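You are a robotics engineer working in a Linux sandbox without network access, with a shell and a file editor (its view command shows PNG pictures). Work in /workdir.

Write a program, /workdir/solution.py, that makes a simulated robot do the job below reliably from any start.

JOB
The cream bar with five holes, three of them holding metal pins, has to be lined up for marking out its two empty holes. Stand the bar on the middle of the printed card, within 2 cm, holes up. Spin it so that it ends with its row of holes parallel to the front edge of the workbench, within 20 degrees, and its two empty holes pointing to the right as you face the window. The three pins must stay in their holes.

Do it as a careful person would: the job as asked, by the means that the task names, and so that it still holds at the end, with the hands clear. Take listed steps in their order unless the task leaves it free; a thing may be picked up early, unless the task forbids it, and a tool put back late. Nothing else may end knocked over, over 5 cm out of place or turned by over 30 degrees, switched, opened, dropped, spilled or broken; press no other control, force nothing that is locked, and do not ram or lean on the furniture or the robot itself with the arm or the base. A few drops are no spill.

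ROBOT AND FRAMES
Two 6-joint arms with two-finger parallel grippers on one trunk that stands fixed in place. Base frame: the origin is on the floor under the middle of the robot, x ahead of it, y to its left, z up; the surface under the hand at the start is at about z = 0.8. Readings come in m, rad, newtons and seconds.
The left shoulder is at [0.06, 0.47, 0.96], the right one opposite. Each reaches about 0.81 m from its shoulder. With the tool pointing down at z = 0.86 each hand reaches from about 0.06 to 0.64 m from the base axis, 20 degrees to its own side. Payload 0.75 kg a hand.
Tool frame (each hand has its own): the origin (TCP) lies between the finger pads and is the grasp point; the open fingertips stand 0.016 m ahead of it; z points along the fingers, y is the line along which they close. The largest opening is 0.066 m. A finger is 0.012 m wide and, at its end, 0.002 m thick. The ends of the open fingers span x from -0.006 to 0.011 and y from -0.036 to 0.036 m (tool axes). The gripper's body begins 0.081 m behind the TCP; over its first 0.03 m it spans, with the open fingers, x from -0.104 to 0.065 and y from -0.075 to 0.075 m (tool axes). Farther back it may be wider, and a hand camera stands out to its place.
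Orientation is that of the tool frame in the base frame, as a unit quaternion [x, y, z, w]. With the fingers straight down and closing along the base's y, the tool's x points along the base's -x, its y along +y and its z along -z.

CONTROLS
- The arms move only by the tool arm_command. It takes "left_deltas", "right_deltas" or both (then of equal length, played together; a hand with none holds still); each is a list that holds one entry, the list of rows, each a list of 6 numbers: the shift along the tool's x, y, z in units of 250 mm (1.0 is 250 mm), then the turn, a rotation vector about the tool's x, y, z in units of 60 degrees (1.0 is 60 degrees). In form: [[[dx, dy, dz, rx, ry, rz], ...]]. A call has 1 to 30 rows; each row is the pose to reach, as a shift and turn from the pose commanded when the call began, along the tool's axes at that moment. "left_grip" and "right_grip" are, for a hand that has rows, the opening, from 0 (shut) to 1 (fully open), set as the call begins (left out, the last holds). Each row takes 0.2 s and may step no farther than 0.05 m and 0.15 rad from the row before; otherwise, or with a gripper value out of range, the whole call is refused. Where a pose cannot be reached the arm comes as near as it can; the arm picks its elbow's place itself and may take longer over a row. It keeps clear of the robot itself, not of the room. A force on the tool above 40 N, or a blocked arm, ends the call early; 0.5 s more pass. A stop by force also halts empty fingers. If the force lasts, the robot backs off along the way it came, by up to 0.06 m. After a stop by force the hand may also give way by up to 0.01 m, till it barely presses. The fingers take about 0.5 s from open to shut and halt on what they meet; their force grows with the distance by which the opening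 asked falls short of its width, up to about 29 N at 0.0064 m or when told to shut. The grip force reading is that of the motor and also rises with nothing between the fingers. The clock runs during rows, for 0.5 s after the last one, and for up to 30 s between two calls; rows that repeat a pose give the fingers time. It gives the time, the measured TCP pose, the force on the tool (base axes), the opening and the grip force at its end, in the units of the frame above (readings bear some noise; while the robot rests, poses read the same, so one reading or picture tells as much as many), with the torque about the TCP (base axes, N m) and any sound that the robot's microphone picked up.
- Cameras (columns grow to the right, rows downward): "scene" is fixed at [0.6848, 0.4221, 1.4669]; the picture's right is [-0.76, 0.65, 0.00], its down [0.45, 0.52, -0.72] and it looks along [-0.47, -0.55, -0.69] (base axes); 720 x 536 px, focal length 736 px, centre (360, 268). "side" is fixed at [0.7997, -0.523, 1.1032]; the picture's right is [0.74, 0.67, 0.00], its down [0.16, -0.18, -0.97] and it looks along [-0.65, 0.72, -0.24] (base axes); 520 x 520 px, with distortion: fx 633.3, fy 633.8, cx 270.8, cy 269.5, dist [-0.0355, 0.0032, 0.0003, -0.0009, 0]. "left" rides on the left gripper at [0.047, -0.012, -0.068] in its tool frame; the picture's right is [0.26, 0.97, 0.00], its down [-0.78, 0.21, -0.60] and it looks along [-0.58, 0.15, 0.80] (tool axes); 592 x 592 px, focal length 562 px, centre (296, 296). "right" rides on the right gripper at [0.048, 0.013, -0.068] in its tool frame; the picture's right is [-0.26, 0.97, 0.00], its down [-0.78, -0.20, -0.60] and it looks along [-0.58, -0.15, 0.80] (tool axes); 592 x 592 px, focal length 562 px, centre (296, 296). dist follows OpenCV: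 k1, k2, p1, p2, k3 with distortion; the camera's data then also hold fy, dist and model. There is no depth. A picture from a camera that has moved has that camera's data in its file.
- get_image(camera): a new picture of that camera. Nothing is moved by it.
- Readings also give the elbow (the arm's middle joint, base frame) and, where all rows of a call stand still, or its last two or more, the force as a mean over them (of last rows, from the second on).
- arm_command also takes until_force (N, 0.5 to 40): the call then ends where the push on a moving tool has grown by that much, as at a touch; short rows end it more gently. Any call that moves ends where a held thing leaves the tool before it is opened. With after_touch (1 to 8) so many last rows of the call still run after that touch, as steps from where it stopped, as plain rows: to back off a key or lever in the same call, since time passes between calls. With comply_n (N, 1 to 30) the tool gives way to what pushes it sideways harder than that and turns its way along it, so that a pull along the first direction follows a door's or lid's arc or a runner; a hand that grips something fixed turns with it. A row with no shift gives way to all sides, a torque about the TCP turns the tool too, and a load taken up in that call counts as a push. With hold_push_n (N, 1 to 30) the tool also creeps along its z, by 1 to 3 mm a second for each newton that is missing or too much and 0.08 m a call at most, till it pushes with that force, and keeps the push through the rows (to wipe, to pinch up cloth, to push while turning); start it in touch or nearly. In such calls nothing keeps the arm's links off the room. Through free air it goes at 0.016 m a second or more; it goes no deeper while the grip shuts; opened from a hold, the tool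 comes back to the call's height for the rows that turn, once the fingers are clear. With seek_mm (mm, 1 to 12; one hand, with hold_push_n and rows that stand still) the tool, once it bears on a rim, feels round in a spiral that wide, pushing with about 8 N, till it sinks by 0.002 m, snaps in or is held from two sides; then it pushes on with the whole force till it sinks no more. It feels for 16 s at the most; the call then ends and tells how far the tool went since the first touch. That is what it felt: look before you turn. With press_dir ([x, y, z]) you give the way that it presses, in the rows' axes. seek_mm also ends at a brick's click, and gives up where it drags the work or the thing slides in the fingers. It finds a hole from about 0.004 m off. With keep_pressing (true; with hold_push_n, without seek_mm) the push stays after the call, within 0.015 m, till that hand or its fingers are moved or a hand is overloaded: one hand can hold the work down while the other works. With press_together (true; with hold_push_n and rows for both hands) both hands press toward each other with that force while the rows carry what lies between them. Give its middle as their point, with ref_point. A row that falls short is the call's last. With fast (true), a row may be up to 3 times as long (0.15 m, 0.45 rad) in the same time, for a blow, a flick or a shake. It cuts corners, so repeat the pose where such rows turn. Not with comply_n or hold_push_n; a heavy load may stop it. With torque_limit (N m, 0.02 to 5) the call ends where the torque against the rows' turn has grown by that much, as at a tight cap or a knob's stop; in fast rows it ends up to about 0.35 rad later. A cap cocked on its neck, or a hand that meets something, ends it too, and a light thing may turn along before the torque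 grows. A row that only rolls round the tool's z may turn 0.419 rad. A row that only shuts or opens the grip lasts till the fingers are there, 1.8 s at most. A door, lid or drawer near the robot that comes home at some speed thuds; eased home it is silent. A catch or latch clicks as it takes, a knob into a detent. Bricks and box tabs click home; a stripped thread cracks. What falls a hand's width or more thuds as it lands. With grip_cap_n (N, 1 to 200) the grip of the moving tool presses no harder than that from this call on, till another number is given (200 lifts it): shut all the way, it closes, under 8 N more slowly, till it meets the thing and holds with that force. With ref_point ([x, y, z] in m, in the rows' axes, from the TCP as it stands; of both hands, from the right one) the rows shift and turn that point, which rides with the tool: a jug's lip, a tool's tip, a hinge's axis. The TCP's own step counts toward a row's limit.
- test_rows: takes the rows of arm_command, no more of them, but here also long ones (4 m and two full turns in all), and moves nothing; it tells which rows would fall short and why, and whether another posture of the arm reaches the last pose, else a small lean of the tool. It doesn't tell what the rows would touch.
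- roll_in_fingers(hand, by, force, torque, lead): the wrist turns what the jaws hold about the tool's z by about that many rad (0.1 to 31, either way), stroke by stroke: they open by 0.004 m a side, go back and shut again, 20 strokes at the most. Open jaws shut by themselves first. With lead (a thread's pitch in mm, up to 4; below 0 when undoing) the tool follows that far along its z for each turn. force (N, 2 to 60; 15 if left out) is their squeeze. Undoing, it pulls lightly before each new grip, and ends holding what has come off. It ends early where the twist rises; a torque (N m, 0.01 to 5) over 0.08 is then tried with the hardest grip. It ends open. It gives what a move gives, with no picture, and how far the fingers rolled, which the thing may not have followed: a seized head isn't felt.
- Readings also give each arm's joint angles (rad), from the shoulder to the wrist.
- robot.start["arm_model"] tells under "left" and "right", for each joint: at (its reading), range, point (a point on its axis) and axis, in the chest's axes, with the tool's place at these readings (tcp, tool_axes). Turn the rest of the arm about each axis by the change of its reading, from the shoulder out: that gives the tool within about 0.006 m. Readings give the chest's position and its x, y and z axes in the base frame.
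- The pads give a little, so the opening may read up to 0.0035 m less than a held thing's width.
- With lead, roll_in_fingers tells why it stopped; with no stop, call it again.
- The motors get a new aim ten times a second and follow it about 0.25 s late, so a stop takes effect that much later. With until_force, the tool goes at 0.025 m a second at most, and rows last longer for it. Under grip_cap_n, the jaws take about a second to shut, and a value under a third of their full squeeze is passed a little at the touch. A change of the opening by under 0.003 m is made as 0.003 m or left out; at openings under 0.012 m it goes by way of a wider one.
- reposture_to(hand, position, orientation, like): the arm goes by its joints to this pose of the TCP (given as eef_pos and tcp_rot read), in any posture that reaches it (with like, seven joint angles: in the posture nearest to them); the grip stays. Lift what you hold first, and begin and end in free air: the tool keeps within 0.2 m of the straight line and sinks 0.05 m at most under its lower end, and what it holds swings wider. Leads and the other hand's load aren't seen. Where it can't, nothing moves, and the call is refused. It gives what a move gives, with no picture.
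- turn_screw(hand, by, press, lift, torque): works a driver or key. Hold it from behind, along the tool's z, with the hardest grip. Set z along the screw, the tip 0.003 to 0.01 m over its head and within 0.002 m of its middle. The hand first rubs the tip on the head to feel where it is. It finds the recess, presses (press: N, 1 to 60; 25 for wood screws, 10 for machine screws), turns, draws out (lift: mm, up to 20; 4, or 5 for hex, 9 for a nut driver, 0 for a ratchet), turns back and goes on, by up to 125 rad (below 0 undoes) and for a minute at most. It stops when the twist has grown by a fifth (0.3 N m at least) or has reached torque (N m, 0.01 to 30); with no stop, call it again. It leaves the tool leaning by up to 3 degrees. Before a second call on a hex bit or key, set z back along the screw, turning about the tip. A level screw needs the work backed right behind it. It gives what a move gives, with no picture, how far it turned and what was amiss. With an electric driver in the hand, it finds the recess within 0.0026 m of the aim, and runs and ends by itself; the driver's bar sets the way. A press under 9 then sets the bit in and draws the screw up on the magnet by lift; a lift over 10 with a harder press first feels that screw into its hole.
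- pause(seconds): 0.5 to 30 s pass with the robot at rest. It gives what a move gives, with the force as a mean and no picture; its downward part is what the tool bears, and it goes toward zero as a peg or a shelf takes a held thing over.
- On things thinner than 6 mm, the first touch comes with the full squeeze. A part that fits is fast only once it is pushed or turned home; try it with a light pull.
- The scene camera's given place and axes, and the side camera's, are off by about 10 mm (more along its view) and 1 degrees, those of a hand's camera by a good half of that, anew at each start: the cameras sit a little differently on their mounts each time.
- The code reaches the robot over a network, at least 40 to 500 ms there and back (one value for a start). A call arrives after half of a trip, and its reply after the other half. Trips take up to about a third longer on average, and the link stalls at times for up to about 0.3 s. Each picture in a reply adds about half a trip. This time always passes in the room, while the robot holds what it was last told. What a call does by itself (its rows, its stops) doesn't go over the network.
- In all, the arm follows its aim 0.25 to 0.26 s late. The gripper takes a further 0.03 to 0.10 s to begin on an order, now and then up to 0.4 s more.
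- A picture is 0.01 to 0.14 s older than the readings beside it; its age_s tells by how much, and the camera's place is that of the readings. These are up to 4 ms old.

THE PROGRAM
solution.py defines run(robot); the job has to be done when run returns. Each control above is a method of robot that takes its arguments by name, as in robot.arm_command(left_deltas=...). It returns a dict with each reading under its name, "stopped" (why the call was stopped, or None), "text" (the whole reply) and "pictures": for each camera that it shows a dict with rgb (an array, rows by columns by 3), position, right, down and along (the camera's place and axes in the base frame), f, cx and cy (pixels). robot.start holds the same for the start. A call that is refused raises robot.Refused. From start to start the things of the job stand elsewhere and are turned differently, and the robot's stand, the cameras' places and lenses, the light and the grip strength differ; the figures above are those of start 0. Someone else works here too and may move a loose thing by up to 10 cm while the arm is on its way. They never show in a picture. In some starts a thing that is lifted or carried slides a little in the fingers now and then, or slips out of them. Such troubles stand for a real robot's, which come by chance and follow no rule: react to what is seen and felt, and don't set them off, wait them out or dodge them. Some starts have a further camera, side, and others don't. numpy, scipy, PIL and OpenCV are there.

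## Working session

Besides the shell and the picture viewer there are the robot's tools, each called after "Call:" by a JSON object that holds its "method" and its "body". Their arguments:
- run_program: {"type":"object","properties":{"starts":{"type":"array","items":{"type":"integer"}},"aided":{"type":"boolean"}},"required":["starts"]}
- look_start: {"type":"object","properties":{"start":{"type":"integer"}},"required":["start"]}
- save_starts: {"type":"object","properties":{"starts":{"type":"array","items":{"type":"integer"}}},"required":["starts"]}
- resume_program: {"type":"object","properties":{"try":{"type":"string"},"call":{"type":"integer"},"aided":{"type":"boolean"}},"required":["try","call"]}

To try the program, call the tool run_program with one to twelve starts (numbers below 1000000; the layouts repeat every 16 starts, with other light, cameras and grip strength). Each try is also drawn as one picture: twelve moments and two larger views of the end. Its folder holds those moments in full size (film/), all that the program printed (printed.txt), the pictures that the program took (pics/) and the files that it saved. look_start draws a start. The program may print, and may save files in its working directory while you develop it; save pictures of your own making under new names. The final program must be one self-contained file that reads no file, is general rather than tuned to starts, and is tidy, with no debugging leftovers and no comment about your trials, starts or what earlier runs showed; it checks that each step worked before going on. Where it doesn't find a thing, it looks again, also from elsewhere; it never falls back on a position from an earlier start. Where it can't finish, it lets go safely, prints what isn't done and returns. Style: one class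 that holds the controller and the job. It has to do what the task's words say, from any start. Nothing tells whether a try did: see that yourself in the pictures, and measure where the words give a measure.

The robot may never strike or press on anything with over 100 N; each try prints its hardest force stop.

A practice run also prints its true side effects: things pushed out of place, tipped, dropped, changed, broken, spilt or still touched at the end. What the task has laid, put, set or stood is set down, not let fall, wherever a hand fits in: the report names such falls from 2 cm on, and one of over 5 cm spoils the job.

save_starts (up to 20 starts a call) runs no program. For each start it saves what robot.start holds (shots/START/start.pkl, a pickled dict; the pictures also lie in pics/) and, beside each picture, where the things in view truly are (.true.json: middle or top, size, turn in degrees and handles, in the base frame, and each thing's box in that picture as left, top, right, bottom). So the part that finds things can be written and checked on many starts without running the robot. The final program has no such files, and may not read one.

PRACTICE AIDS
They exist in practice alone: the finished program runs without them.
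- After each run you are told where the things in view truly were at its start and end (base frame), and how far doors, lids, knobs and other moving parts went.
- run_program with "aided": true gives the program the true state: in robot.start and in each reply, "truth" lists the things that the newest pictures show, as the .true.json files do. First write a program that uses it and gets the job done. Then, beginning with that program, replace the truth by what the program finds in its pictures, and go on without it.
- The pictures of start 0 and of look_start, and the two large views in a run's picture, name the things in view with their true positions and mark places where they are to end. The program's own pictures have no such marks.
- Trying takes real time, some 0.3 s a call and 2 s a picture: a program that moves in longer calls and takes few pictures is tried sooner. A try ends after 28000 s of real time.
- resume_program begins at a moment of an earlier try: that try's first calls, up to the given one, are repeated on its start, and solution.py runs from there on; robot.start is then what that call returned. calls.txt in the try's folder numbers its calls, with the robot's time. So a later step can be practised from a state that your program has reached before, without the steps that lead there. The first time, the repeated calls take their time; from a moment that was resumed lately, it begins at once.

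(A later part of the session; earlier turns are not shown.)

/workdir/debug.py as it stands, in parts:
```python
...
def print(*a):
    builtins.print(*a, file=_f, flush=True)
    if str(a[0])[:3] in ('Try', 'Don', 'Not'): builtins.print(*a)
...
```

View /workdir/tmp/a.png

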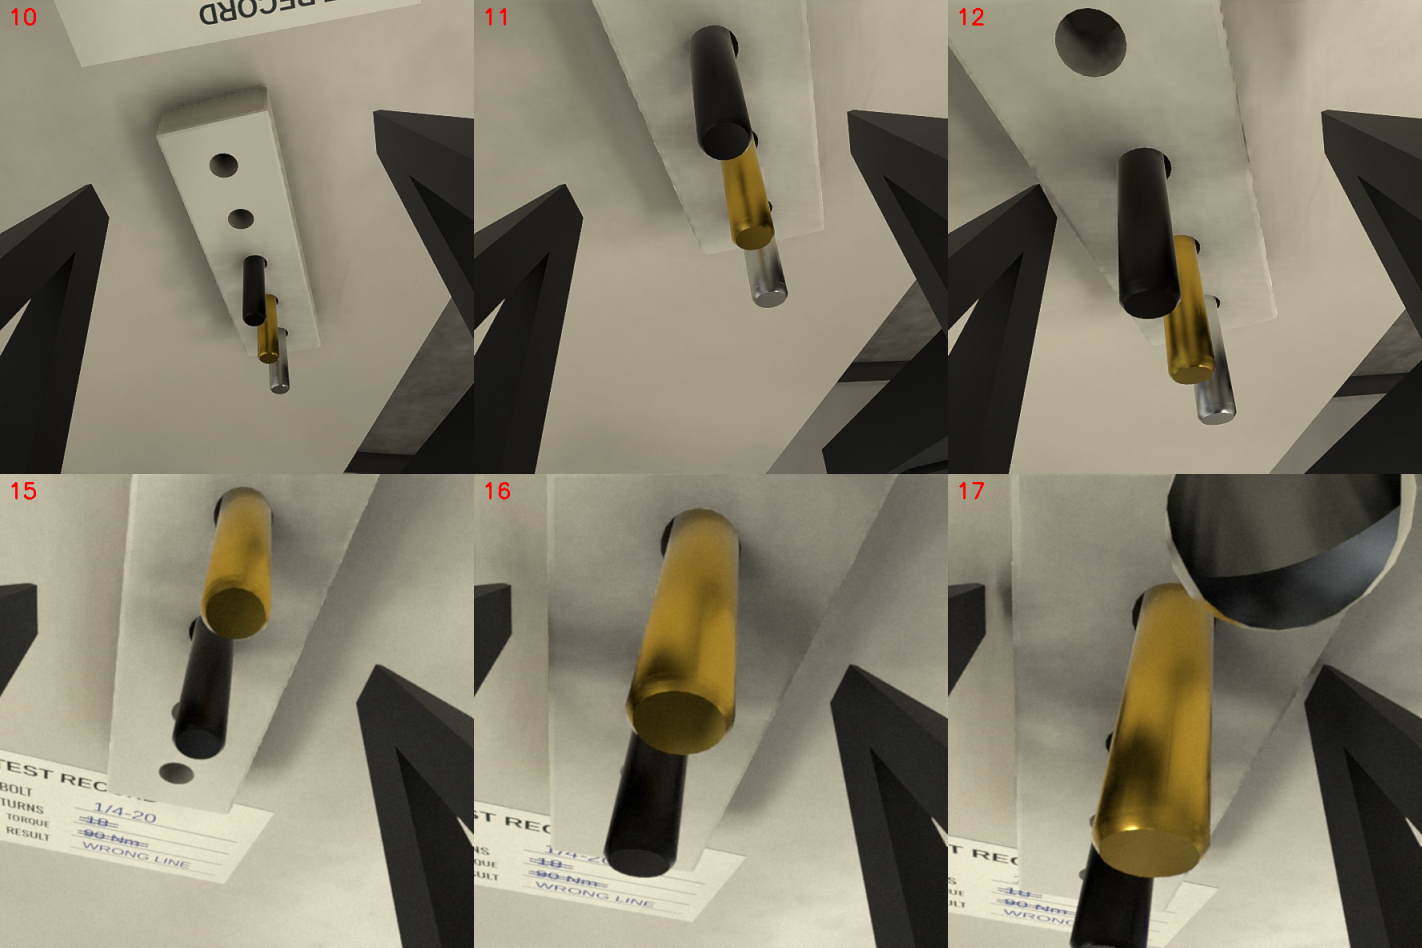

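```bash
cd /workdir; cat > solution.py <<'E'
import numpy as np
from scipy.spatial.transform import Rotation
def run(robot):
    def show(r):
        R=Rotation.from_quat(r['right_tcp_rot']);w=np.array(r['right_eef_pos'])-0.2*R.apply([0,0,1])
        s=np.array(r['chest position'])+robot.start.get('arm_model',{'right':{'point':[0,[0.06,-0.47,0]]}})['right']['point'][1]
        print(r['right_eef_pos'],r['right_joint angles'],r['right_elbow'],round(float(np.linalg.norm(w-s)),4),r['right_wrist_force'],r.get('stopped'))
    r=robot.start;show(r)
    R=Rotation.from_quat(r['right_tcp_rot'])
    d=R.inv().apply([-0.0057,-0.0068,-0.0011])/0.25
    print(robot.test_rows(right_deltas=[[[*d,0,0,0]]])['text'][:300])
    r=robot.arm_command(right_deltas=[[[*d,0,0,0]]]);show(r)
E
python -c "
import pickle;d=pickle.load(open('shots/7/start.pkl','rb'));m=d['arm_model']['right'];print(m['range']);print(m['point']);print(m['at']);print(m['tcp'])"
```

```text
[[-3.05433, 3.05433], [-1.81514, 1.22173], [0.0, 0.0], [0.03491, 3.10669], [-3.05433, 3.05433], [-1.8326, 2.19911], [-3.05433, 3.05433]]
[[0.06, -0.47, -0.0481], [0.06, -0.47, 0.0], [0.06, -0.47, 0.0], [0.1377, -0.3736, 0.2797], [0.2625, -0.2189, 0.2574], [0.3249, -0.1416, 0.2463], [0.324, -0.1426, 0.1415]]
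[0.89204, 0.22078, 0.0, 1.46136, 0.00052, 1.47236, 0.88977]
[0.3233, -0.1435, 0.0466]
```

Call:
{"method": "resume_program", "body": {"try": "runs/014_start103", "call": 31, "aided": true}}

```text
start 103: the program ran to its end; ended at 44 s after 2 calls; force stops 0; side effects: none; picture: runs/015_start103/film.png
truly, at the start (base frame, m): pin rack middle [0.45, 0.15, 0.811], turned -30.0 degrees; test card middle [0.405, -0.083, 0.8], turned 16.0 degrees; dowel pin middle [0.402, 0.178, 0.831], turned -30.0 degrees; dowel pin middle [0.426, 0.164, 0.831], turned -30.0 degrees; dowel pin middle [0.45, 0.15, 0.831], turned -30.0 degrees
truly, at the end (base frame, m): pin rack middle [0.379, 0.049, 0.811], turned -70.0 degrees; test card middle [0.405, -0.083, 0.8], turned 16.0 degrees; dowel pin middle [0.38, 0.048, 0.831], turned -81.0 degrees; dowel pin middle [0.37, 0.075, 0.831], turned -71.0 degrees; dowel pin middle [0.361, 0.101, 0.831], turned -71.0 degrees; parts bin middle [0.782, -0.011, 0.838], turned -92.0 degrees
truly, parts that move: vise release button slides from 0 (shut) to 6 (open) mm: -0 at the start, -0 to -0 on the way, -0 at the end
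[0.3827, 0.056, 0.8597] [0.948, 1.196, 0.0, 0.244, 0.229, 1.613, -0.948] [0.236, -0.226, 1.0141] 0.6057 [-6.5, -8.0, 2.2] None
every row is in reach
[0.3757, 0.048, 0.8338] [0.948, 1.11, 0.0, 0.499, 0.232, 1.484, -0.972] [0.232, -0.2301, 1.04] 0.5991 [21.7, 29.4, -1.8] None
```

```bash
cd /workdir && cat main.py
```

```text
"""Stands the pin bar on the middle of the printed card, its empty holes pointing to the right."""
from contextlib import suppress
from itertools import product
from types import SimpleNamespace

import cv2
import numpy as np
from scipy.optimize import least_squares
from scipy.spatial.transform import Rotation


class Setback(Exception):
    """A step has not worked; the job goes on from a fresh look."""


class BarOnCard:
    """Looks, plans one carry, makes it and looks again, until the bar is seen to stand right.

    The bar's frame lies in the middle of its top face, with x toward the empty holes and z up.
    Lengths are in m and angles in rad unless said otherwise.
    """

    MAX_DISTANCE, MAX_ANGLE = 0.02, np.radians(20)
    BENCH_Z = 0.8
    LENGTH, WIDTH, HEIGHT = 0.150, 0.044, 0.022
    PITCH, HOLE_RADIUS, PIN_RADIUS, PIN_HEIGHT = 0.028, 0.0055, 0.005, 0.034
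    BALANCE = -0.010  # the pins draw the centre of mass to their side
    CARD = (0.127, 0.076)
    # The card's print as boxes about its middle: left, right, bottom, top (mm) and darkness.
    PRINT = ((-55, 13, 24.8, 31.4, 0.45), (-53, -39, 8.3, 15, 0.35), (-53, -34, -4.5, 2.2, 0.35),
             (-50.5, -31, -16.5, -10.5, 0.33), (-51, -31, -29.7, -23.2, 0.35),
             (-12.5, 15.5, 8, 15.3, 0.24), (-18, 0, -4.3, 2.6, 0.42),
             (-18, 16.5, -17, -10.4, 0.48), (-14.5, 40.5, -29.3, -23, 0.27),
             (-20.5, 56, 6.3, 7.3, 0.35), (-20.5, 56, -6.3, -5.3, 0.35),
             (-20.5, 56, -18.9, -17.9, 0.35), (-20.5, 56, -31.6, -30.6, 0.35))
    CELL = 0.002  # of pictures laid flat on the bench

    SIDES = {"left": 1, "right": -1}
    FINGERTIP, WRIST = 0.0165, 0.2  # ahead of and behind the TCP
    TIP_CORNERS, PAD_X = (0.0085, -0.0013), 0.003  # along the tool's x
    REACH = 0.585  # from shoulder to wrist, with the elbow still bent
    # Leans (degrees) by the way the hand faces on the bar. Facing the holes, its camera is over the pins.
    LEANS = {0: (0, 8, 14), np.pi: (0, 8, 14, 20, 26, 32)}
    TIP_CLEARANCE, CARRY_HEIGHT = 0.006, 0.015
    GRIP = 0.4  # squeezes the bar with full force, yet is too wide to catch a pin
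    UP = np.array([0.0, 0.0, 1.0])
    CARRIES = 9

    def __init__(self, robot):
        self.robot = robot
        self.readings = robot.start
        self.skew = {hand: Rotation.identity() for hand in self.SIDES}
        self.mounts = {}
        self.bar = self.card = self.edge = None
        self.parked = set()
        self.grasps = [SimpleNamespace(hand=hand, facing=facing, lean=np.radians(lean), failures=0)
                       for hand in self.SIDES for facing, leans in self.LEANS.items() for lean in leans]

    # ------------------------------------------------------------------ the job

    def run(self):
        try:
            for carries_left in range(self.CARRIES, -1, -1):
                card, view = self.survey()
                distance = np.linalg.norm((card.place - self.bar.place)[:2])
                angle = abs(self.wrap(self.bar.yaw - self.edge.right))
                state = f"the bar stands {distance * 1000:.0f} mm off the card's middle, {np.degrees(angle):.0f} deg askew"
                share = 0.6 if carries_left > 2 else 0.8
                if view and distance < share * self.MAX_DISTANCE and angle < share * self.MAX_ANGLE:
                    if self.pins_stand(view, self.bar):
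                        print(f"Done: {state}, with its three pins in.")
                    else:
                        print(f"Not done: {state}, but not all three pins are seen in their holes.")
                    return
                if carries_left:
                    self.attempt(self.bar, *self.plan(self.bar, card))
            print(f"Not done: {state}.")
        except (Setback, self.robot.Refused) as trouble:
            print(f"Not done: the bar is not known to be lined up on the card, because {trouble}.")

    def attempt(self, bar, grasp, goal):
        """One carry, after which the hand is empty and clear whatever has happened."""
        self.calibrate(grasp.hand)
        hold = None
        try:
            hold = self.pick(grasp, bar)
            self.carry(hold, goal)
        except (Setback, self.robot.Refused) as trouble:
            print(f"Trying again, because {trouble}.")
            grasp.failures += hold is None
        self.let_go(grasp.hand, hold)

    def survey(self):
        """Finds the bar anew. Returns the card, and the picture that showed both if there was one."""
        self.bar = card = None
        for view in self.lookouts():
            self.edge = self.edge or self.find_front_edge(view)
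            seen_bar = self.find_bar(view)
            if seen_bar and view.camera in self.SIDES:
                seen_bar = self.level(view, seen_bar, seen_bar.yaw)
            seen_card = self.edge and self.find_card(view, seen_bar)
            if seen_bar and seen_card:
                self.bar = seen_bar
                return seen_card, view
            self.bar, card = self.bar or seen_bar, card or seen_card
            if self.bar and card and np.linalg.norm(self.bar.place - card.place) > 0.15:
                break
        for name, thing in (("bench's front edge", self.edge), ("bar with its pins", self.bar), ("card", card)):
            if not thing:
                raise Setback(f"the {name} was not found")
        return card, None

    def lookouts(self):
        """Pictures of the bench: from the fixed cameras, from above the bar, then from several places."""
        self.park()
        for camera in ("scene", "side"):
            if camera in self.robot.start["pictures"]:
                yield self.look(camera)
        if self.bar:
            grasp = min(self.grasps, key=lambda grasp: self.strain(grasp, self.bar))
            if np.isfinite(self.strain(grasp, self.bar)):
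                self.calibrate(grasp.hand)
                yield self.look_down_on(self.bar, grasp, 0.27)
        for (x, y, z), hand in product(((0.24, 0.08, 1.08), (0.14, 0.12, 1.1), (0.36, 0.1, 1.05),
                                        (0.22, 0.26, 1.08)), ("right", "left")):
            self.park(but=hand)
            self.move(hand, [x, y * self.SIDES[hand], z], self.pointing(0))
            yield self.look(hand)

    # ------------------------------------------------------------------ planning

    def plan(self, bar, card):
        """A grasp and where it takes the bar: onto the card, or to where another grasp can go on."""
        goal = self.standing(card.place, self.edge.right)

        def costs(stand):
            return np.array([self.strain(grasp, stand) for grasp in self.grasps])

        first, last = costs(bar), costs(goal)
        direct = first + last
        options = [(direct.min(), self.grasps[direct.argmin()], goal)]
        for x, y in product(np.arange(0.26, 0.53, 0.02), np.arange(-0.14, 0.15, 0.02)):
            if self.edge.inward @ [x, y] - self.edge.offset < 0.07:
                continue
            for yaw in (goal.yaw, goal.yaw + self.wrap(bar.yaw - goal.yaw) / 2):
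                relay = self.standing([x, y], yaw)
                middle = costs(relay)
                way = np.linalg.norm(relay.place - bar.place) + np.linalg.norm(relay.place - goal.place)
                cost = 2 + (first + middle).min() + (middle + last).min() + 2 * way + 2 * (yaw != goal.yaw)
                options.append((cost, self.grasps[(first + middle).argmin()], relay))
        cost, grasp, stand = min(options, key=lambda option: option[0])
        if not np.isfinite(cost):
            raise Setback("the bar or the card is out of reach")
        return grasp, stand

    def strain(self, grasp, stand):
        """How awkward this grasp is with the bar standing so; infinite where the arm cannot do it."""
        heading = stand.yaw + grasp.facing
        ahead = np.array([np.cos(heading), np.sin(heading), 0])
        wrist = (stand.place + self.BALANCE * np.cos(grasp.facing) * ahead
                 + self.WRIST * (np.cos(grasp.lean) * self.UP - np.sin(grasp.lean) * ahead))
        arm = wrist - self.readings["chest position"] - self.robot.start["arm_model"][grasp.hand]["point"][1]
        stretch, bearing = np.linalg.norm(arm), np.arctan2(arm[1], arm[0])
        roll = self.wrap(heading - bearing)
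        if not 0.2 < stretch < self.REACH or abs(roll) > 1.9 or abs(bearing + roll) > 3.0:
            return np.inf
        return ((grasp.lean / 0.33) ** 4 + (max(stretch - 0.55, 0) / 0.025) ** 2 + 0.1 * roll ** 2
                + 0.5 * grasp.failures ** 2)

    def grasp_pose(self, grasp, stand):
        """The tool's pose with the fingers across the bar at its centre of mass."""
        turn = self.pointing(stand.yaw + grasp.facing, grasp.lean)
        depth = self.FINGERTIP * np.cos(grasp.lean) + 0.009 * np.sin(grasp.lean)
        offset = [self.BALANCE + self.PAD_X * np.cos(grasp.facing), 0, self.TIP_CLEARANCE + depth - self.HEIGHT]
        return stand.place + stand.turn.apply(offset), turn

    def standing(self, place, yaw):
        return SimpleNamespace(place=np.array([*place[:2], self.BENCH_Z + self.HEIGHT]), yaw=yaw,
                               turn=Rotation.from_euler("z", yaw))

    @staticmethod
    def pointing(heading, lean=0.0):
        """Fingers down and leaning toward the heading, in which the hand's camera looks too."""
        return Rotation.from_euler("ZY", [heading, np.pi - lean])

    @staticmethod
    def wrap(angle):
        return (angle + np.pi) % (2 * np.pi) - np.pi

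    # ------------------------------------------------------------------ handling the bar

    def pick(self, grasp, surveyed):
        """Steers the open fingers round the bar by the hand's camera and shuts them."""
        hand = grasp.hand
        for distance in (0.21, 0.27):
            view = self.look_down_on(surveyed, grasp, distance)
            bar = self.find_bar(view)
            if bar:
                break
        else:
            raise Setback("the hand's camera did not find the bar")
        turned = abs(self.wrap(bar.yaw - surveyed.yaw))
        bar = self.level(view, bar, surveyed.yaw)
        if turned > 0.25 or np.linalg.norm((bar.place - surveyed.place)[:2]) > 0.045:
            raise Setback("the bar is not where it was seen")

        for height, step, low, high in ((0.034, 0.02, [-0.006, -0.003, -0.008], [0.006, 0.003, 0.008]),
                                        (0, 0.01, [-0.008, -0.005, -0.005], [0.008, 0.005, 0.002])):
            for _ in range(7):
                place, turn = self.grasp_pose(grasp, bar)
                self.move(hand, place + height * self.UP, turn, step)
                view = self.look(hand)
                bar = self.level(view, self.follow_bar(view, bar), surveyed.yaw)
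                place, turn = self.grasp_pose(grasp, bar)
                at, facing = self.pose(hand)
                error = bar.turn.inv().apply(at - place - height * self.UP)
                if (low < error).all() and (error < high).all() and (turn * facing.inv()).magnitude() < 0.06:
                    break
            else:
                raise Setback("the fingers did not line up with the bar")

        self.send(hand, grip=self.GRIP)
        if not self.holding(hand):
            raise Setback("the fingers did not close on the bar")
        at, facing = self.pose(hand)
        offset = facing.inv().apply(bar.place - at)
        return SimpleNamespace(grasp=grasp, offset=offset * [1, 0, 1], floor=at[2], slid=0.0,
                               drift=(bar.place - surveyed.place) * [1, 1, 0])

    def carry(self, hold, goal):
        """Takes the bar low over the bench, in short stretches, to just above the goal."""
        hand = hold.grasp.hand
        turn = self.pointing(goal.yaw + hold.grasp.facing, hold.grasp.lean)

        def destination():
            return (goal.place + hold.drift - turn.apply(hold.offset)) * [1, 1, 0]

        self.lift(hold)
        start, facing = self.pose(hand)
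        start[2], heading = 0, self.heading(facing)
        spin = self.heading(turn) - heading
        stretches = int(max(np.linalg.norm(destination() - start) / 0.04, abs(spin) / 0.3)) + 1
        for share in np.arange(1, stretches + 1) / stretches:
            before = self.pose(hand)[0]
            place = start + share * (destination() - start) + (hold.floor + self.CARRY_HEIGHT) * self.UP
            self.move(hand, place, self.pointing(heading + share * spin, hold.grasp.lean), 0.02)
            self.check_hold(hold)
            if np.linalg.norm((place - self.pose(hand)[0])[:2]) > 0.025:
                self.send(hand, (before - place) * [1, 1, 0], step=0.02)
                raise Setback("the arm could not follow its path")
        for _ in range(3):
            error = destination() - self.pose(hand)[0] * [1, 1, 0]
            if np.linalg.norm(error) < 0.003:
                break
            self.send(hand, error, step=0.01)
            self.check_hold(hold)

    def lift(self, hold):
        """Raises the bar, then eases the command that friction has let run ahead of the hand."""
        hand = hold.grasp.hand
        for _ in range(6):
            missing = hold.floor + self.CARRY_HEIGHT - self.pose(hand)[0][2]
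            if missing < 0.004:
                self.send(hand, -0.008 * self.UP)
                self.check_hold(hold)
                return
            self.send(hand, (missing + 0.003) * self.UP, step=0.008)
        raise Setback("the bar did not lift")

    def check_hold(self, hold):
        """Feels that the bar is still held, and sees where it now lies between the fingers."""
        hand = hold.grasp.hand
        if not self.holding(hand):
            raise Setback("the bar slipped out of the fingers")
        at, facing = self.pose(hand)
        expected = SimpleNamespace(place=at + facing.apply(hold.offset),
                                   turn=facing * self.pointing(hold.grasp.facing, hold.grasp.lean).inv())
        bar = self.follow_bar(self.look(hand), expected)
        sunk = expected.place[2] - bar.place[2]
        hold.offset = facing.inv().apply(bar.place - at) * [1, 0, 1]
        hold.floor += sunk
        hold.slid += sunk
        if hold.slid > 0.007:
            raise Setback("the bar slid too far down the fingers")

    def set_down(self, hold):
        """Lowers the held bar until the hand no longer follows its command, then eases off."""
        hand, stalled = hold.grasp.hand, 0.0
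        start = self.pose(hand)[0]
        self.send(hand, -np.clip(start[2] - hold.floor, 0.005, 0.02) * self.UP, step=0.007)
        for _ in range(16):
            if not self.holding(hand):
                return
            before = self.pose(hand)[0]
            hovering = before[2] > hold.floor + 0.004 and not stalled
            self.send(hand, (start - before) * [1, 1, 0] * hovering - 0.007 * self.UP, step=0.007)
            height = self.pose(hand)[0][2]
            stalled = stalled + 0.007 if before[2] - height < 0.002 else 0.0
< truncated lines 300-479 >
...[fit for fit in fits if fit.quality > 0.7 and fit.support.get("outer hole", 0) > 0.5]
        return max(fits, key=lambda fit: fit.quality, default=None)

    def follow_bar(self, view, bar):
        """The bar close to where it is expected; only a part of it needs to show."""
        best = None
        for shift in np.vstack([np.zeros(3), -0.008 * np.eye(3)[::-1], 0.008 * np.eye(3)[:2]]):
            fit = self.fit_bar(view, bar.place + bar.turn.apply(shift), bar.turn, 0.005, 0.02)
            if not best or fit.quality > best.quality:
                best = fit
            if best.quality > 0.85:
                break
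        if best.quality < 0.6 or (best.turn * bar.turn.inv()).magnitude() > 0.2:
            raise Setback("the hand's camera lost the bar")
        return best

    def bar_guesses(self, view):
        """Rough poses of the bar, from its brass pin, black pin and empty holes in a row."""
        top, border = self.BENCH_Z + self.HEIGHT, 30
        disc = cv2.getStructuringElement(cv2.MORPH_ELLIPSE, (13, 13))

        def spots(image, heights, full):
            maps = []
            for height in heights:
                flat, seen, _ = self.flatten(view, image, top + height)
                maps.append(cv2.blur(cv2.morphologyEx(flat, cv2.MORPH_TOPHAT, disc) * seen, (3, 3)))
            return np.pad(np.tanh(np.array(maps) / full).mean(0), border)

        hole = spots(-view.light, [0], 0.7)
        black = spots(-view.light, [0.006, 0.017, 0.028], 1.0)
        brass = spots(view.gold, [0.006, 0.017, 0.028], 0.6)
        rows, columns = np.nonzero(black > 0.3)
        places = self.flatten(view, view.light, top)[2][rows - border, columns - border]
        yaws = np.radians(np.arange(-180, 180, 3))

        def along(image, pitches):
            cells = pitches * self.PITCH / self.CELL
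            return image[rows[:, None] + np.rint(cells * np.cos(yaws)).astype(int),
                         columns[:, None] + np.rint(cells * np.sin(yaws)).astype(int)]

        score = (along(black, 0) * along(brass, -1) * (0.2 + along(hole, 1))
                 * (0.2 + along(hole, 2)) * (1.5 - along(hole, 1.5)))
        guesses = []
        while len(guesses) < 3 and score.max(initial=0) > 0.03:
            i, j = np.unravel_index(score.argmax(), score.shape)
            guesses.append((places[i], Rotation.from_euler("z", yaws[j])))
            score[np.ix_(np.linalg.norm(places - places[i], axis=1) < 0.01, np.cos(yaws - yaws[j]) > 0.98)] = 0
        return guesses

    def bar_outline(self, eye):
        """Points of the bar's edges that the eye sees, with outward directions, tangents and kinds."""
        parts = []

        def ring(angles):
            return np.stack([np.cos(angles), np.sin(angles), 0 * angles], -1)

        def add(kind, points, outward, tangent=None):
            tangent = np.cross(self.UP, outward) if tangent is None else tangent
            parts.append((*np.broadcast_arrays(points, outward, tangent), [kind] * len(points)))

        for pitches, kind in ((1, "inner hole"), (2, "outer hole")):
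            out = ring(np.linspace(0, 2 * np.pi, 16, endpoint=False))
            add(kind, [pitches * self.PITCH, 0, 0] + self.HOLE_RADIUS * out, out)
        for pitches, kind in ((0, "black"), (-1, "brass")):
            foot = np.array([pitches * self.PITCH, 0, 0])
            bearing = np.arctan2(eye[1], eye[0] - foot[0])
            spread = np.arccos(min(1.0, self.PIN_RADIUS / np.linalg.norm((eye - foot)[:2])))
            shaft = foot + np.outer(np.linspace(0.003, 0.027, 7), self.UP)
            for out in ring(bearing + np.array([-spread, spread])):
                add(kind, shaft + self.PIN_RADIUS * out, out, self.UP)
            out = ring(bearing + np.linspace(-0.9, 0.9, 5))
            add(kind, foot + self.PIN_RADIUS * out, out)
            add(kind, foot - self.PIN_RADIUS * out + self.PIN_HEIGHT * self.UP, -out)
        half = np.array([self.LENGTH, self.WIDTH, 0]) / 2
        for out, count in zip(ring(np.arange(4) * np.pi / 2), (7, 20, 7, 20)):
            add("rim", half * (out + np.outer(np.linspace(-0.9, 0.9, count), np.cross(self.UP, out))), out)
        points, outward, tangent, kinds = (np.concatenate(column) for column in zip(*parts))
        visible = np.ones(len(points), bool)
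        for pitches, kind in ((0, "black"), (-1, "brass"), (-2, "steel")):
            visible &= ~self.behind_pin(points, eye, pitches, 0.001) | (kinds == kind)
        return points[visible], outward[visible], tangent[visible], kinds[visible]

    def pins_stand(self, view, bar):
        """Whether a shaft stands out from its background above each of the three holes."""
        across = np.cross(self.UP, bar.place - view.place)
        across = np.linspace(-0.007, 0.007, 11)[:, None] * across / np.linalg.norm(across)
        shaft = bar.place + np.linspace(0.012, 0.033, 8)[:, None, None] * self.UP + across
        light = cv2.GaussianBlur(view.light, (0, 0), 0.7)
        shafts = (self.project(view, shaft + bar.turn.apply([pitches * self.PITCH, 0, 0])) for pitches in (0, -1, -2))
        return all(np.median(np.ptp(self.sample(light, pixels), axis=1)) > 0.13 for pixels in shafts)

    def behind_pin(self, points, eye, pitches, margin):
        """Whether the pin so many holes from the middle hides these points (bar frame) from the eye."""
        rays = eye - points
        ends = np.clip((np.array([0, self.PIN_HEIGHT + margin]) - points[..., 2:]) / rays[..., 2:], 0, 1)
        offset = [pitches * self.PITCH, 0] - points[..., :2]
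        nearest = (offset * rays[..., :2]).sum(-1) / (rays[..., :2] ** 2).sum(-1)
        nearest = np.clip(nearest, ends[..., 0], ends[..., 1])
        return np.linalg.norm(offset - nearest[..., None] * rays[..., :2], axis=-1) < self.PIN_RADIUS + margin

    def fit_bar(self, view, place, turn, slack_z, slack_tilt):
        """Draws the bar's outline onto the picture's edges, starting from a rough pose."""
        state = np.zeros(6)
        stiffness = np.array([0.02, 0.02, slack_z, slack_tilt, slack_tilt, 0.3]) ** -2
        pixel = np.linalg.norm(place - view.place) / view.focal[0]
        blur = max(0.6, 0.0003 / pixel)
        light, gold = (cv2.GaussianBlur(image, (0, 0), blur) for image in (view.light, view.gold))

        def posed(change):
            return place + change[:3], Rotation.from_rotvec(change[3:]) * turn

        def drawn(change, points):
            origin, axes = posed(change)
            return self.project(view, origin + axes.apply(points))

        def rise(image, lines, along, across):
            return np.mean([self.sample(image, lines + (k * along + across)[:, None])
                            - self.sample(image, lines + (k * along - across)[:, None]) for k in (-1, 0, 1)], 0)

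        for span in (0.006, 0.005, 0.004, 0.003, 0.002, 0.002, 0.002):
            origin, axes = posed(state)
            points, outward, tangent, kinds = self.bar_outline(axes.inv().apply(view.place - origin))
            at = drawn(state, points)
            along = drawn(state, points + 0.0005 * tangent) - at
            normal = along[:, ::-1] * [1, -1] / (np.linalg.norm(along, axis=1, keepdims=True) + 1e-9)
            normal *= np.sign(((drawn(state, points + 0.0005 * outward) - at) * normal).sum(1))[:, None]
            steps = np.linspace(-1, 1, 41) * max(span / pixel, 2.5)
            lines = at[:, None] + steps[:, None] * normal[:, None]

            # Holes and the black pin are dark, the brass pin is yellow, and the rim is faint.
            edge, rim, brass = rise(light, lines, along, 1.5 * blur * normal), kinds == "rim", kinds == "brass"
            edge[rim] = 5 * np.maximum(-edge[rim], 0.5 * edge[rim])
            edge[brass] = -2 * rise(gold, lines, along, 1.5 * blur * normal)[brass]
            seen = self.inside(view, at) & ~(rim & (np.ptp(self.sample(light, lines), axis=1) > 0.9))
            best = (edge * np.exp(-(steps / steps[-1]) ** 2)).argmax(1)
            strength = np.clip(edge[np.arange(len(best)), best] / 0.25, 0, 1) * seen
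            target = (at * normal).sum(1) + steps[best]

            scale = max(0.25 * span / pixel, 0.7)
            for _ in range(3):
                now = (drawn(state, points) * normal).sum(1)
                slope = np.stack([((drawn(state + 1e-5 * unit, points) * normal).sum(1) - now) / 1e-5
                                  for unit in np.eye(6)], 1)
                weight = strength / (scale ** 2 + (target - now) ** 2) / 4
                state += np.linalg.solve(slope.T * weight @ slope + np.diag(stiffness),
                                         slope.T @ (weight * (target - now)) - stiffness * state)

        fitting = (np.abs(target - now) < max(0.0012 / pixel, 1.2)) & (strength > 0.4)
        support = {kind: fitting[seen & (kinds == kind)].mean() for kind in set(kinds)
                   if (seen & (kinds == kind)).sum() > 4}
        origin, axes = posed(state)
        return SimpleNamespace(place=origin, turn=axes, yaw=self.heading(axes), support=support,
                               quality=np.mean(list(support.values())) if len(support) > 2 else 0.0)

    # ------------------------------------------------------------------ seeing the card and the bench

    def card_pattern(self, yaw, half):
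        """The card's blurred ink and its sheet, turned by yaw, on a square of cells about its middle."""
        dx, dy = np.meshgrid(*[np.arange(-half, half + 1) * self.CELL] * 2, indexing="ij")
        x, y = np.cos(yaw) * dx + np.sin(yaw) * dy, np.cos(yaw) * dy - np.sin(yaw) * dx

        def band(value, low, high):
            return (np.tanh((value - low) / 0.0025) - np.tanh((value - high) / 0.0025)) / 2

        ink = sum(tone * band(x, left / 1000, right / 1000) * band(y, bottom / 1000, top / 1000)
                  for left, right, bottom, top, tone in self.PRINT)
        sheet = (np.abs(x) < self.CARD[0] / 2) & (np.abs(y) < self.CARD[1] / 2)
        return ink.astype(np.float32), sheet.astype(np.float32)

    def behind_bar(self, view, bar, points):
        """Whether the bar or a pin hides these points of the bench."""
        local = (points - bar.place) @ bar.turn.as_matrix()
        eye = bar.turn.inv().apply(view.place - bar.place)
        hidden = np.zeros(points.shape[:-1], bool)
        for z in np.linspace(-self.HEIGHT, 0, 8):
            cut = local + (eye - local) * (z - local[..., 2:]) / (eye[2] - local[..., 2:])
            hidden |= (np.abs(cut[..., :2]) < [self.LENGTH / 2 + 0.003, self.WIDTH / 2 + 0.003]).all(-1)
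        for pitches in (0, -1, -2):
            hidden |= self.behind_pin(local, eye, pitches, 0.003)
        return hidden

    def ink_marks(self, view, bar):
        """Thin dark strokes on the bench, where the bench is in plain view, and the places of both."""
        z = bar.place[2] - self.HEIGHT if bar else self.BENCH_Z
        depth = (view.place[2] - z) / max(-view.axes[2, 2], 0.45)
        size = 2 * max(int(0.003 * view.focal[0] / depth), 2) + 1
        light = cv2.GaussianBlur(view.light, (0, 0), 0.6)
        paper = cv2.morphologyEx(light, cv2.MORPH_CLOSE, np.ones((size, size)))
        marks, seen, places = self.flatten(view, paper - light, z)
        paper = self.flatten(view, paper, z)[0]
        hidden = self.behind_bar(view, bar, places) if bar else np.zeros_like(seen)
        shade = cv2.dilate(hidden.astype(np.uint8), np.ones((17, 17)))
        dark = paper < np.percentile(paper[seen] if seen.any() else 0, 80) - 0.6 - 0.6 * shade
        free = ~hidden & (cv2.dilate((dark & ~hidden | ~seen).astype(np.uint8), np.ones((5, 5))) == 0)
        grain = np.median(marks[free]) if free.any() else 0
        free = free.astype(np.float32)
        marks = cv2.GaussianBlur(np.minimum(marks - grain, 0.6) * free, (0, 0), 0.9)
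        return marks / (cv2.GaussianBlur(free, (0, 0), 0.9) + 1e-4) * free, free, places

    def find_card(self, view, bar):
        """The card by its print, or None. Near where it was last seen, less of it needs to show."""
        marks, free, places = self.ink_marks(view, bar)
        on_bench = places[..., :2] @ self.edge.inward > self.edge.offset + 0.01
        half, fits = 38, []
        marks, free = np.pad(marks, half), np.pad(free, half)
        for yaw in np.radians(np.arange(0, 360, 3)):
            ink, sheet = self.card_pattern(yaw, half)
            match, expected, shown = (cv2.matchTemplate(image, pattern, cv2.TM_CCORR) for image, pattern in
                                      ((marks, ink), (free, ink ** 2), (marks ** 2, sheet)))
            contrast = np.clip(match / (expected + 1e-3), 0.3, 1.5)
            explained = contrast * (2 * match - contrast * expected)
            known = np.zeros_like(on_bench)
            if self.card and abs(self.wrap(yaw - self.card.yaw)) < 0.12:
                known = np.linalg.norm((places - self.card.place)[..., :2], axis=-1) < 0.04
            score = (explained - 0.5 * (shown - explained)) * on_bench * (1 + 0.25 * known)
            cell = np.unravel_index(score.argmax(), score.shape)
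            fits.append(SimpleNamespace(place=places[cell], yaw=yaw, score=score[cell], known=known[cell],
                                        quality=explained[cell] / (shown[cell] + 1e-3),
                                        visible=expected[cell] / (ink ** 2).sum()))
        card = max(fits, key=lambda fit: fit.score)
        self.dbg = card
        least_quality, least_visible = (0.7, 0.04) if card.known else (0.78, 0.15)
        if card.quality < least_quality or card.visible < least_visible:
            return None
        if not card.known:
            self.card = card
        return card

    def find_front_edge(self, view):
        """The bench's edge on the robot's side, as a line, or None.

        The window lies beyond the bench, so to the right is a quarter turn clockwise from inward.
        """
        flat, seen, places = self.flatten(view, view.light, self.BENCH_Z)
        if not seen.any():
            return None
        rise = np.zeros_like(flat)
        rise[2:-2] = (flat[4:] - flat[:-4]) * (seen[4:] & seen[:-4])
        bench = np.roll(cv2.erode(flat, np.ones((21, 1))), -13, 0) > np.percentile(flat[seen], 80) - 0.4
        points = places[(rise > 0.3) & (rise >= cv2.dilate(rise, np.ones((9, 1)))) & bench][:, :2]
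        lines = []
        for slant in np.radians(np.arange(-40, 40.1, 0.5)):
            inward = np.array([np.cos(slant), np.sin(slant)])
            counts, offsets = np.histogram(points @ inward, np.arange(0, 0.5, self.CELL))
            counts = np.convolve(counts, [0.5, 1, 1, 1, 0.5], "same")
            lines.append(SimpleNamespace(length=counts.max() * self.CELL, inward=inward,
                                         offset=offsets[counts.argmax()], right=slant - np.pi / 2))
        line = max(lines, key=lambda found: found.length)
        return line if line.length > 0.12 else None


def run(robot):
    BarOnCard(robot).run()
```

```bash
cd /workdir && cat debug.py tmp/ed.py tmp/p.sh tmp/q.sh tmp/r.sh tmp/l.py; ls
```

```text
# ---- development wrapper
import pickle, time, builtins
_f = open('dbg.txt', 'w')
def print(*a):
    builtins.print(*a, file=_f, flush=True)
    if str(a[0])[:3] in ('Try', 'Don', 'Not'): builtins.print(*a)
np.set_printoptions(precision=1, suppress=True, linewidth=200)


class Dbg(BarOnCard):
    def __init__(s, r):
        super().__init__(r); s.log = []; s.truth = None
    def tr(s, r):
        T = {t['name']: t for t in r.get('truth', [])}
        if 'pin rack' in T:
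            b = T['pin rack']; s.truth = T
            c = T.get('test card', {})
            return f"bar {b.get('centre')} y{b.get('yaw')} t{b.get('tilt')} card {c.get('centre', [])[:2]} {c.get('yaw')}"
        return ''
    def send(s, hand, shift=(0, 0, 0), spin=(0, 0, 0), step=0.04, grip=None):
        import sys
        f = sys._getframe(1); n = f.f_code.co_name
        if n == 'move': n = f.f_back.f_code.co_name
        try: super().send(hand, shift, spin, step, grip)
        finally:
            r = s.readings
            print(f"  {r['time']:.1f} {n} {hand[0]} d{np.array(shift) * 1000} -> {np.array(r[hand + '_eef_pos']) * 1000} gap {r[hand + '_finger_gap'] * 1000:.1f} G {r[hand + '_finger_force']} Fz {r[hand + '_wrist_force'][2]} {s.tr(r)} {r['stopped'] or ''} {[l for l in r['text'].splitlines() if ':' not in l or 'sound' in l or 'hear' in l] or ''}")
    def look(s, camera):
        g = s.robot.get_image
        class R:
            def get_image(_, camera):
                r = g(camera=camera); s.lastpic = r; return r
        rb, s.robot = s.robot, R()
        try: v = super().look(camera)
        finally: s.robot = rb
        s.log.append(dict(camera=camera, pic=s.lastpic['pictures'][camera], place=v.place.copy(), axes=v.axes.copy(), truth=s.lastpic.get('truth'), t=s.readings['time']))
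        print('  look', len(s.log) - 1, camera, s.tr(s.lastpic))
        return v
    def show(s, n, b):
        print('   ', n, b and (b.place * 1000, b.turn.as_euler('xyz', degrees=True), round(float(b.quality), 2), {str(k)[:3]: round(float(x), 2) for k, x in sorted(b.support.items())}))
    def find_bar(s, v):
        b = super().find_bar(v); s.show('find', b); s.log[-1]['bar'] = b; return b
    def follow_bar(s, v, bar):
        s.log[-1]['expect'] = bar
        b = super().follow_bar(v, bar); s.show('follow', b); s.log[-1]['bar'] = b
        print('       innovation', bar.turn.inv().apply(b.place - bar.place) * 1000, np.degrees((bar.turn.inv() * b.turn).as_rotvec())); return b
    def find_card(s, v, bar):
        c = super().find_card(v, bar); s.log[-1]['card'] = c
        k = s.dbg; print('    card', 'OK' if c else 'REJECTED', k.place * 1000, f'yaw {np.degrees(k.yaw):.0f} score {k.score:.2f} q {k.quality:.2f} vis {k.visible:.2f} known {k.known}'); return c
    def plan(s, bar, card):
        g, st = super().plan(bar, card)
        print('PLAN', g.hand, round(g.facing, 1), round(np.degrees(g.lean)), st.place * 1000, round(np.degrees(st.yaw))); return g, st
    def find_mount(s, v, r):
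        m = super().find_mount(v, r); print('    mount', m and m[0] * 1000); return m


def run(robot):
    j = Dbg(robot)
    try: j.run()
    finally: pickle.dump(j.log, open('log.pkl', 'wb'))
class Ed:
    def __init__(s,f='main.py'): s.f=f; s.s=open(f).read()
    def rep(s,a,b):
        assert s.s.count(a)==1,(s.s.count(a),a)
        s.s=s.s.replace(a,b)
    def between(s,a,b,new):
        i=s.s.index(a);j=s.s.index(b,i); s.s=s.s[:i]+new+s.s[j:]
    def save(s):
        open(s.f,'w').write(s.s)
        open('solution.py','w').write(open('main.py').read()+open('debug.py').read())
#!/bin/bash
cut -c1-200 /workdir/runs/$1/dbg.txt | sed 's/array//g; s/  */ /g; s/\[ /[/g; s/ ,/,/g' | sed "s/'//g"
#!/bin/bash
# short digest: plans, setbacks, card looks
/workdir/tmp/p.sh $1 | grep -E "PLAN|Trying|Done|Not done|card (OK|REJ)|find |look .*(scene|side)|mount|Error" | cut -c1-150
#!/bin/bash
# context round the setbacks
/workdir/tmp/p.sh $1 | sed 's/ card \[.*//; s/, {.*//' | grep -v "^ look\|^ follow" | grep -B${2:-8} -A${3:-6} Trying | cut -c1-150
import pickle,cv2,numpy as np,sys
sys.path.insert(0,'/workdir')
from tools_sheet import sheet
L=pickle.load(open(f'/workdir/runs/{sys.argv[1]}/log.pkl','rb'))
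ims=[]
for i in map(int,sys.argv[4:]):
    im=L[i]['pic']['rgb'][:,:,::-1].copy();cv2.putText(im,str(i),(10,30),0,0.9,(0,0,255),2);ims.append(im)
cv2.imwrite('/workdir/tmp/a.png',sheet(ims,int(sys.argv[2]),float(sys.argv[3])))
debug.py
main.py
pics
runs
shots
solution.py
start0
tmp
tools_sheet.py
vis.py
```

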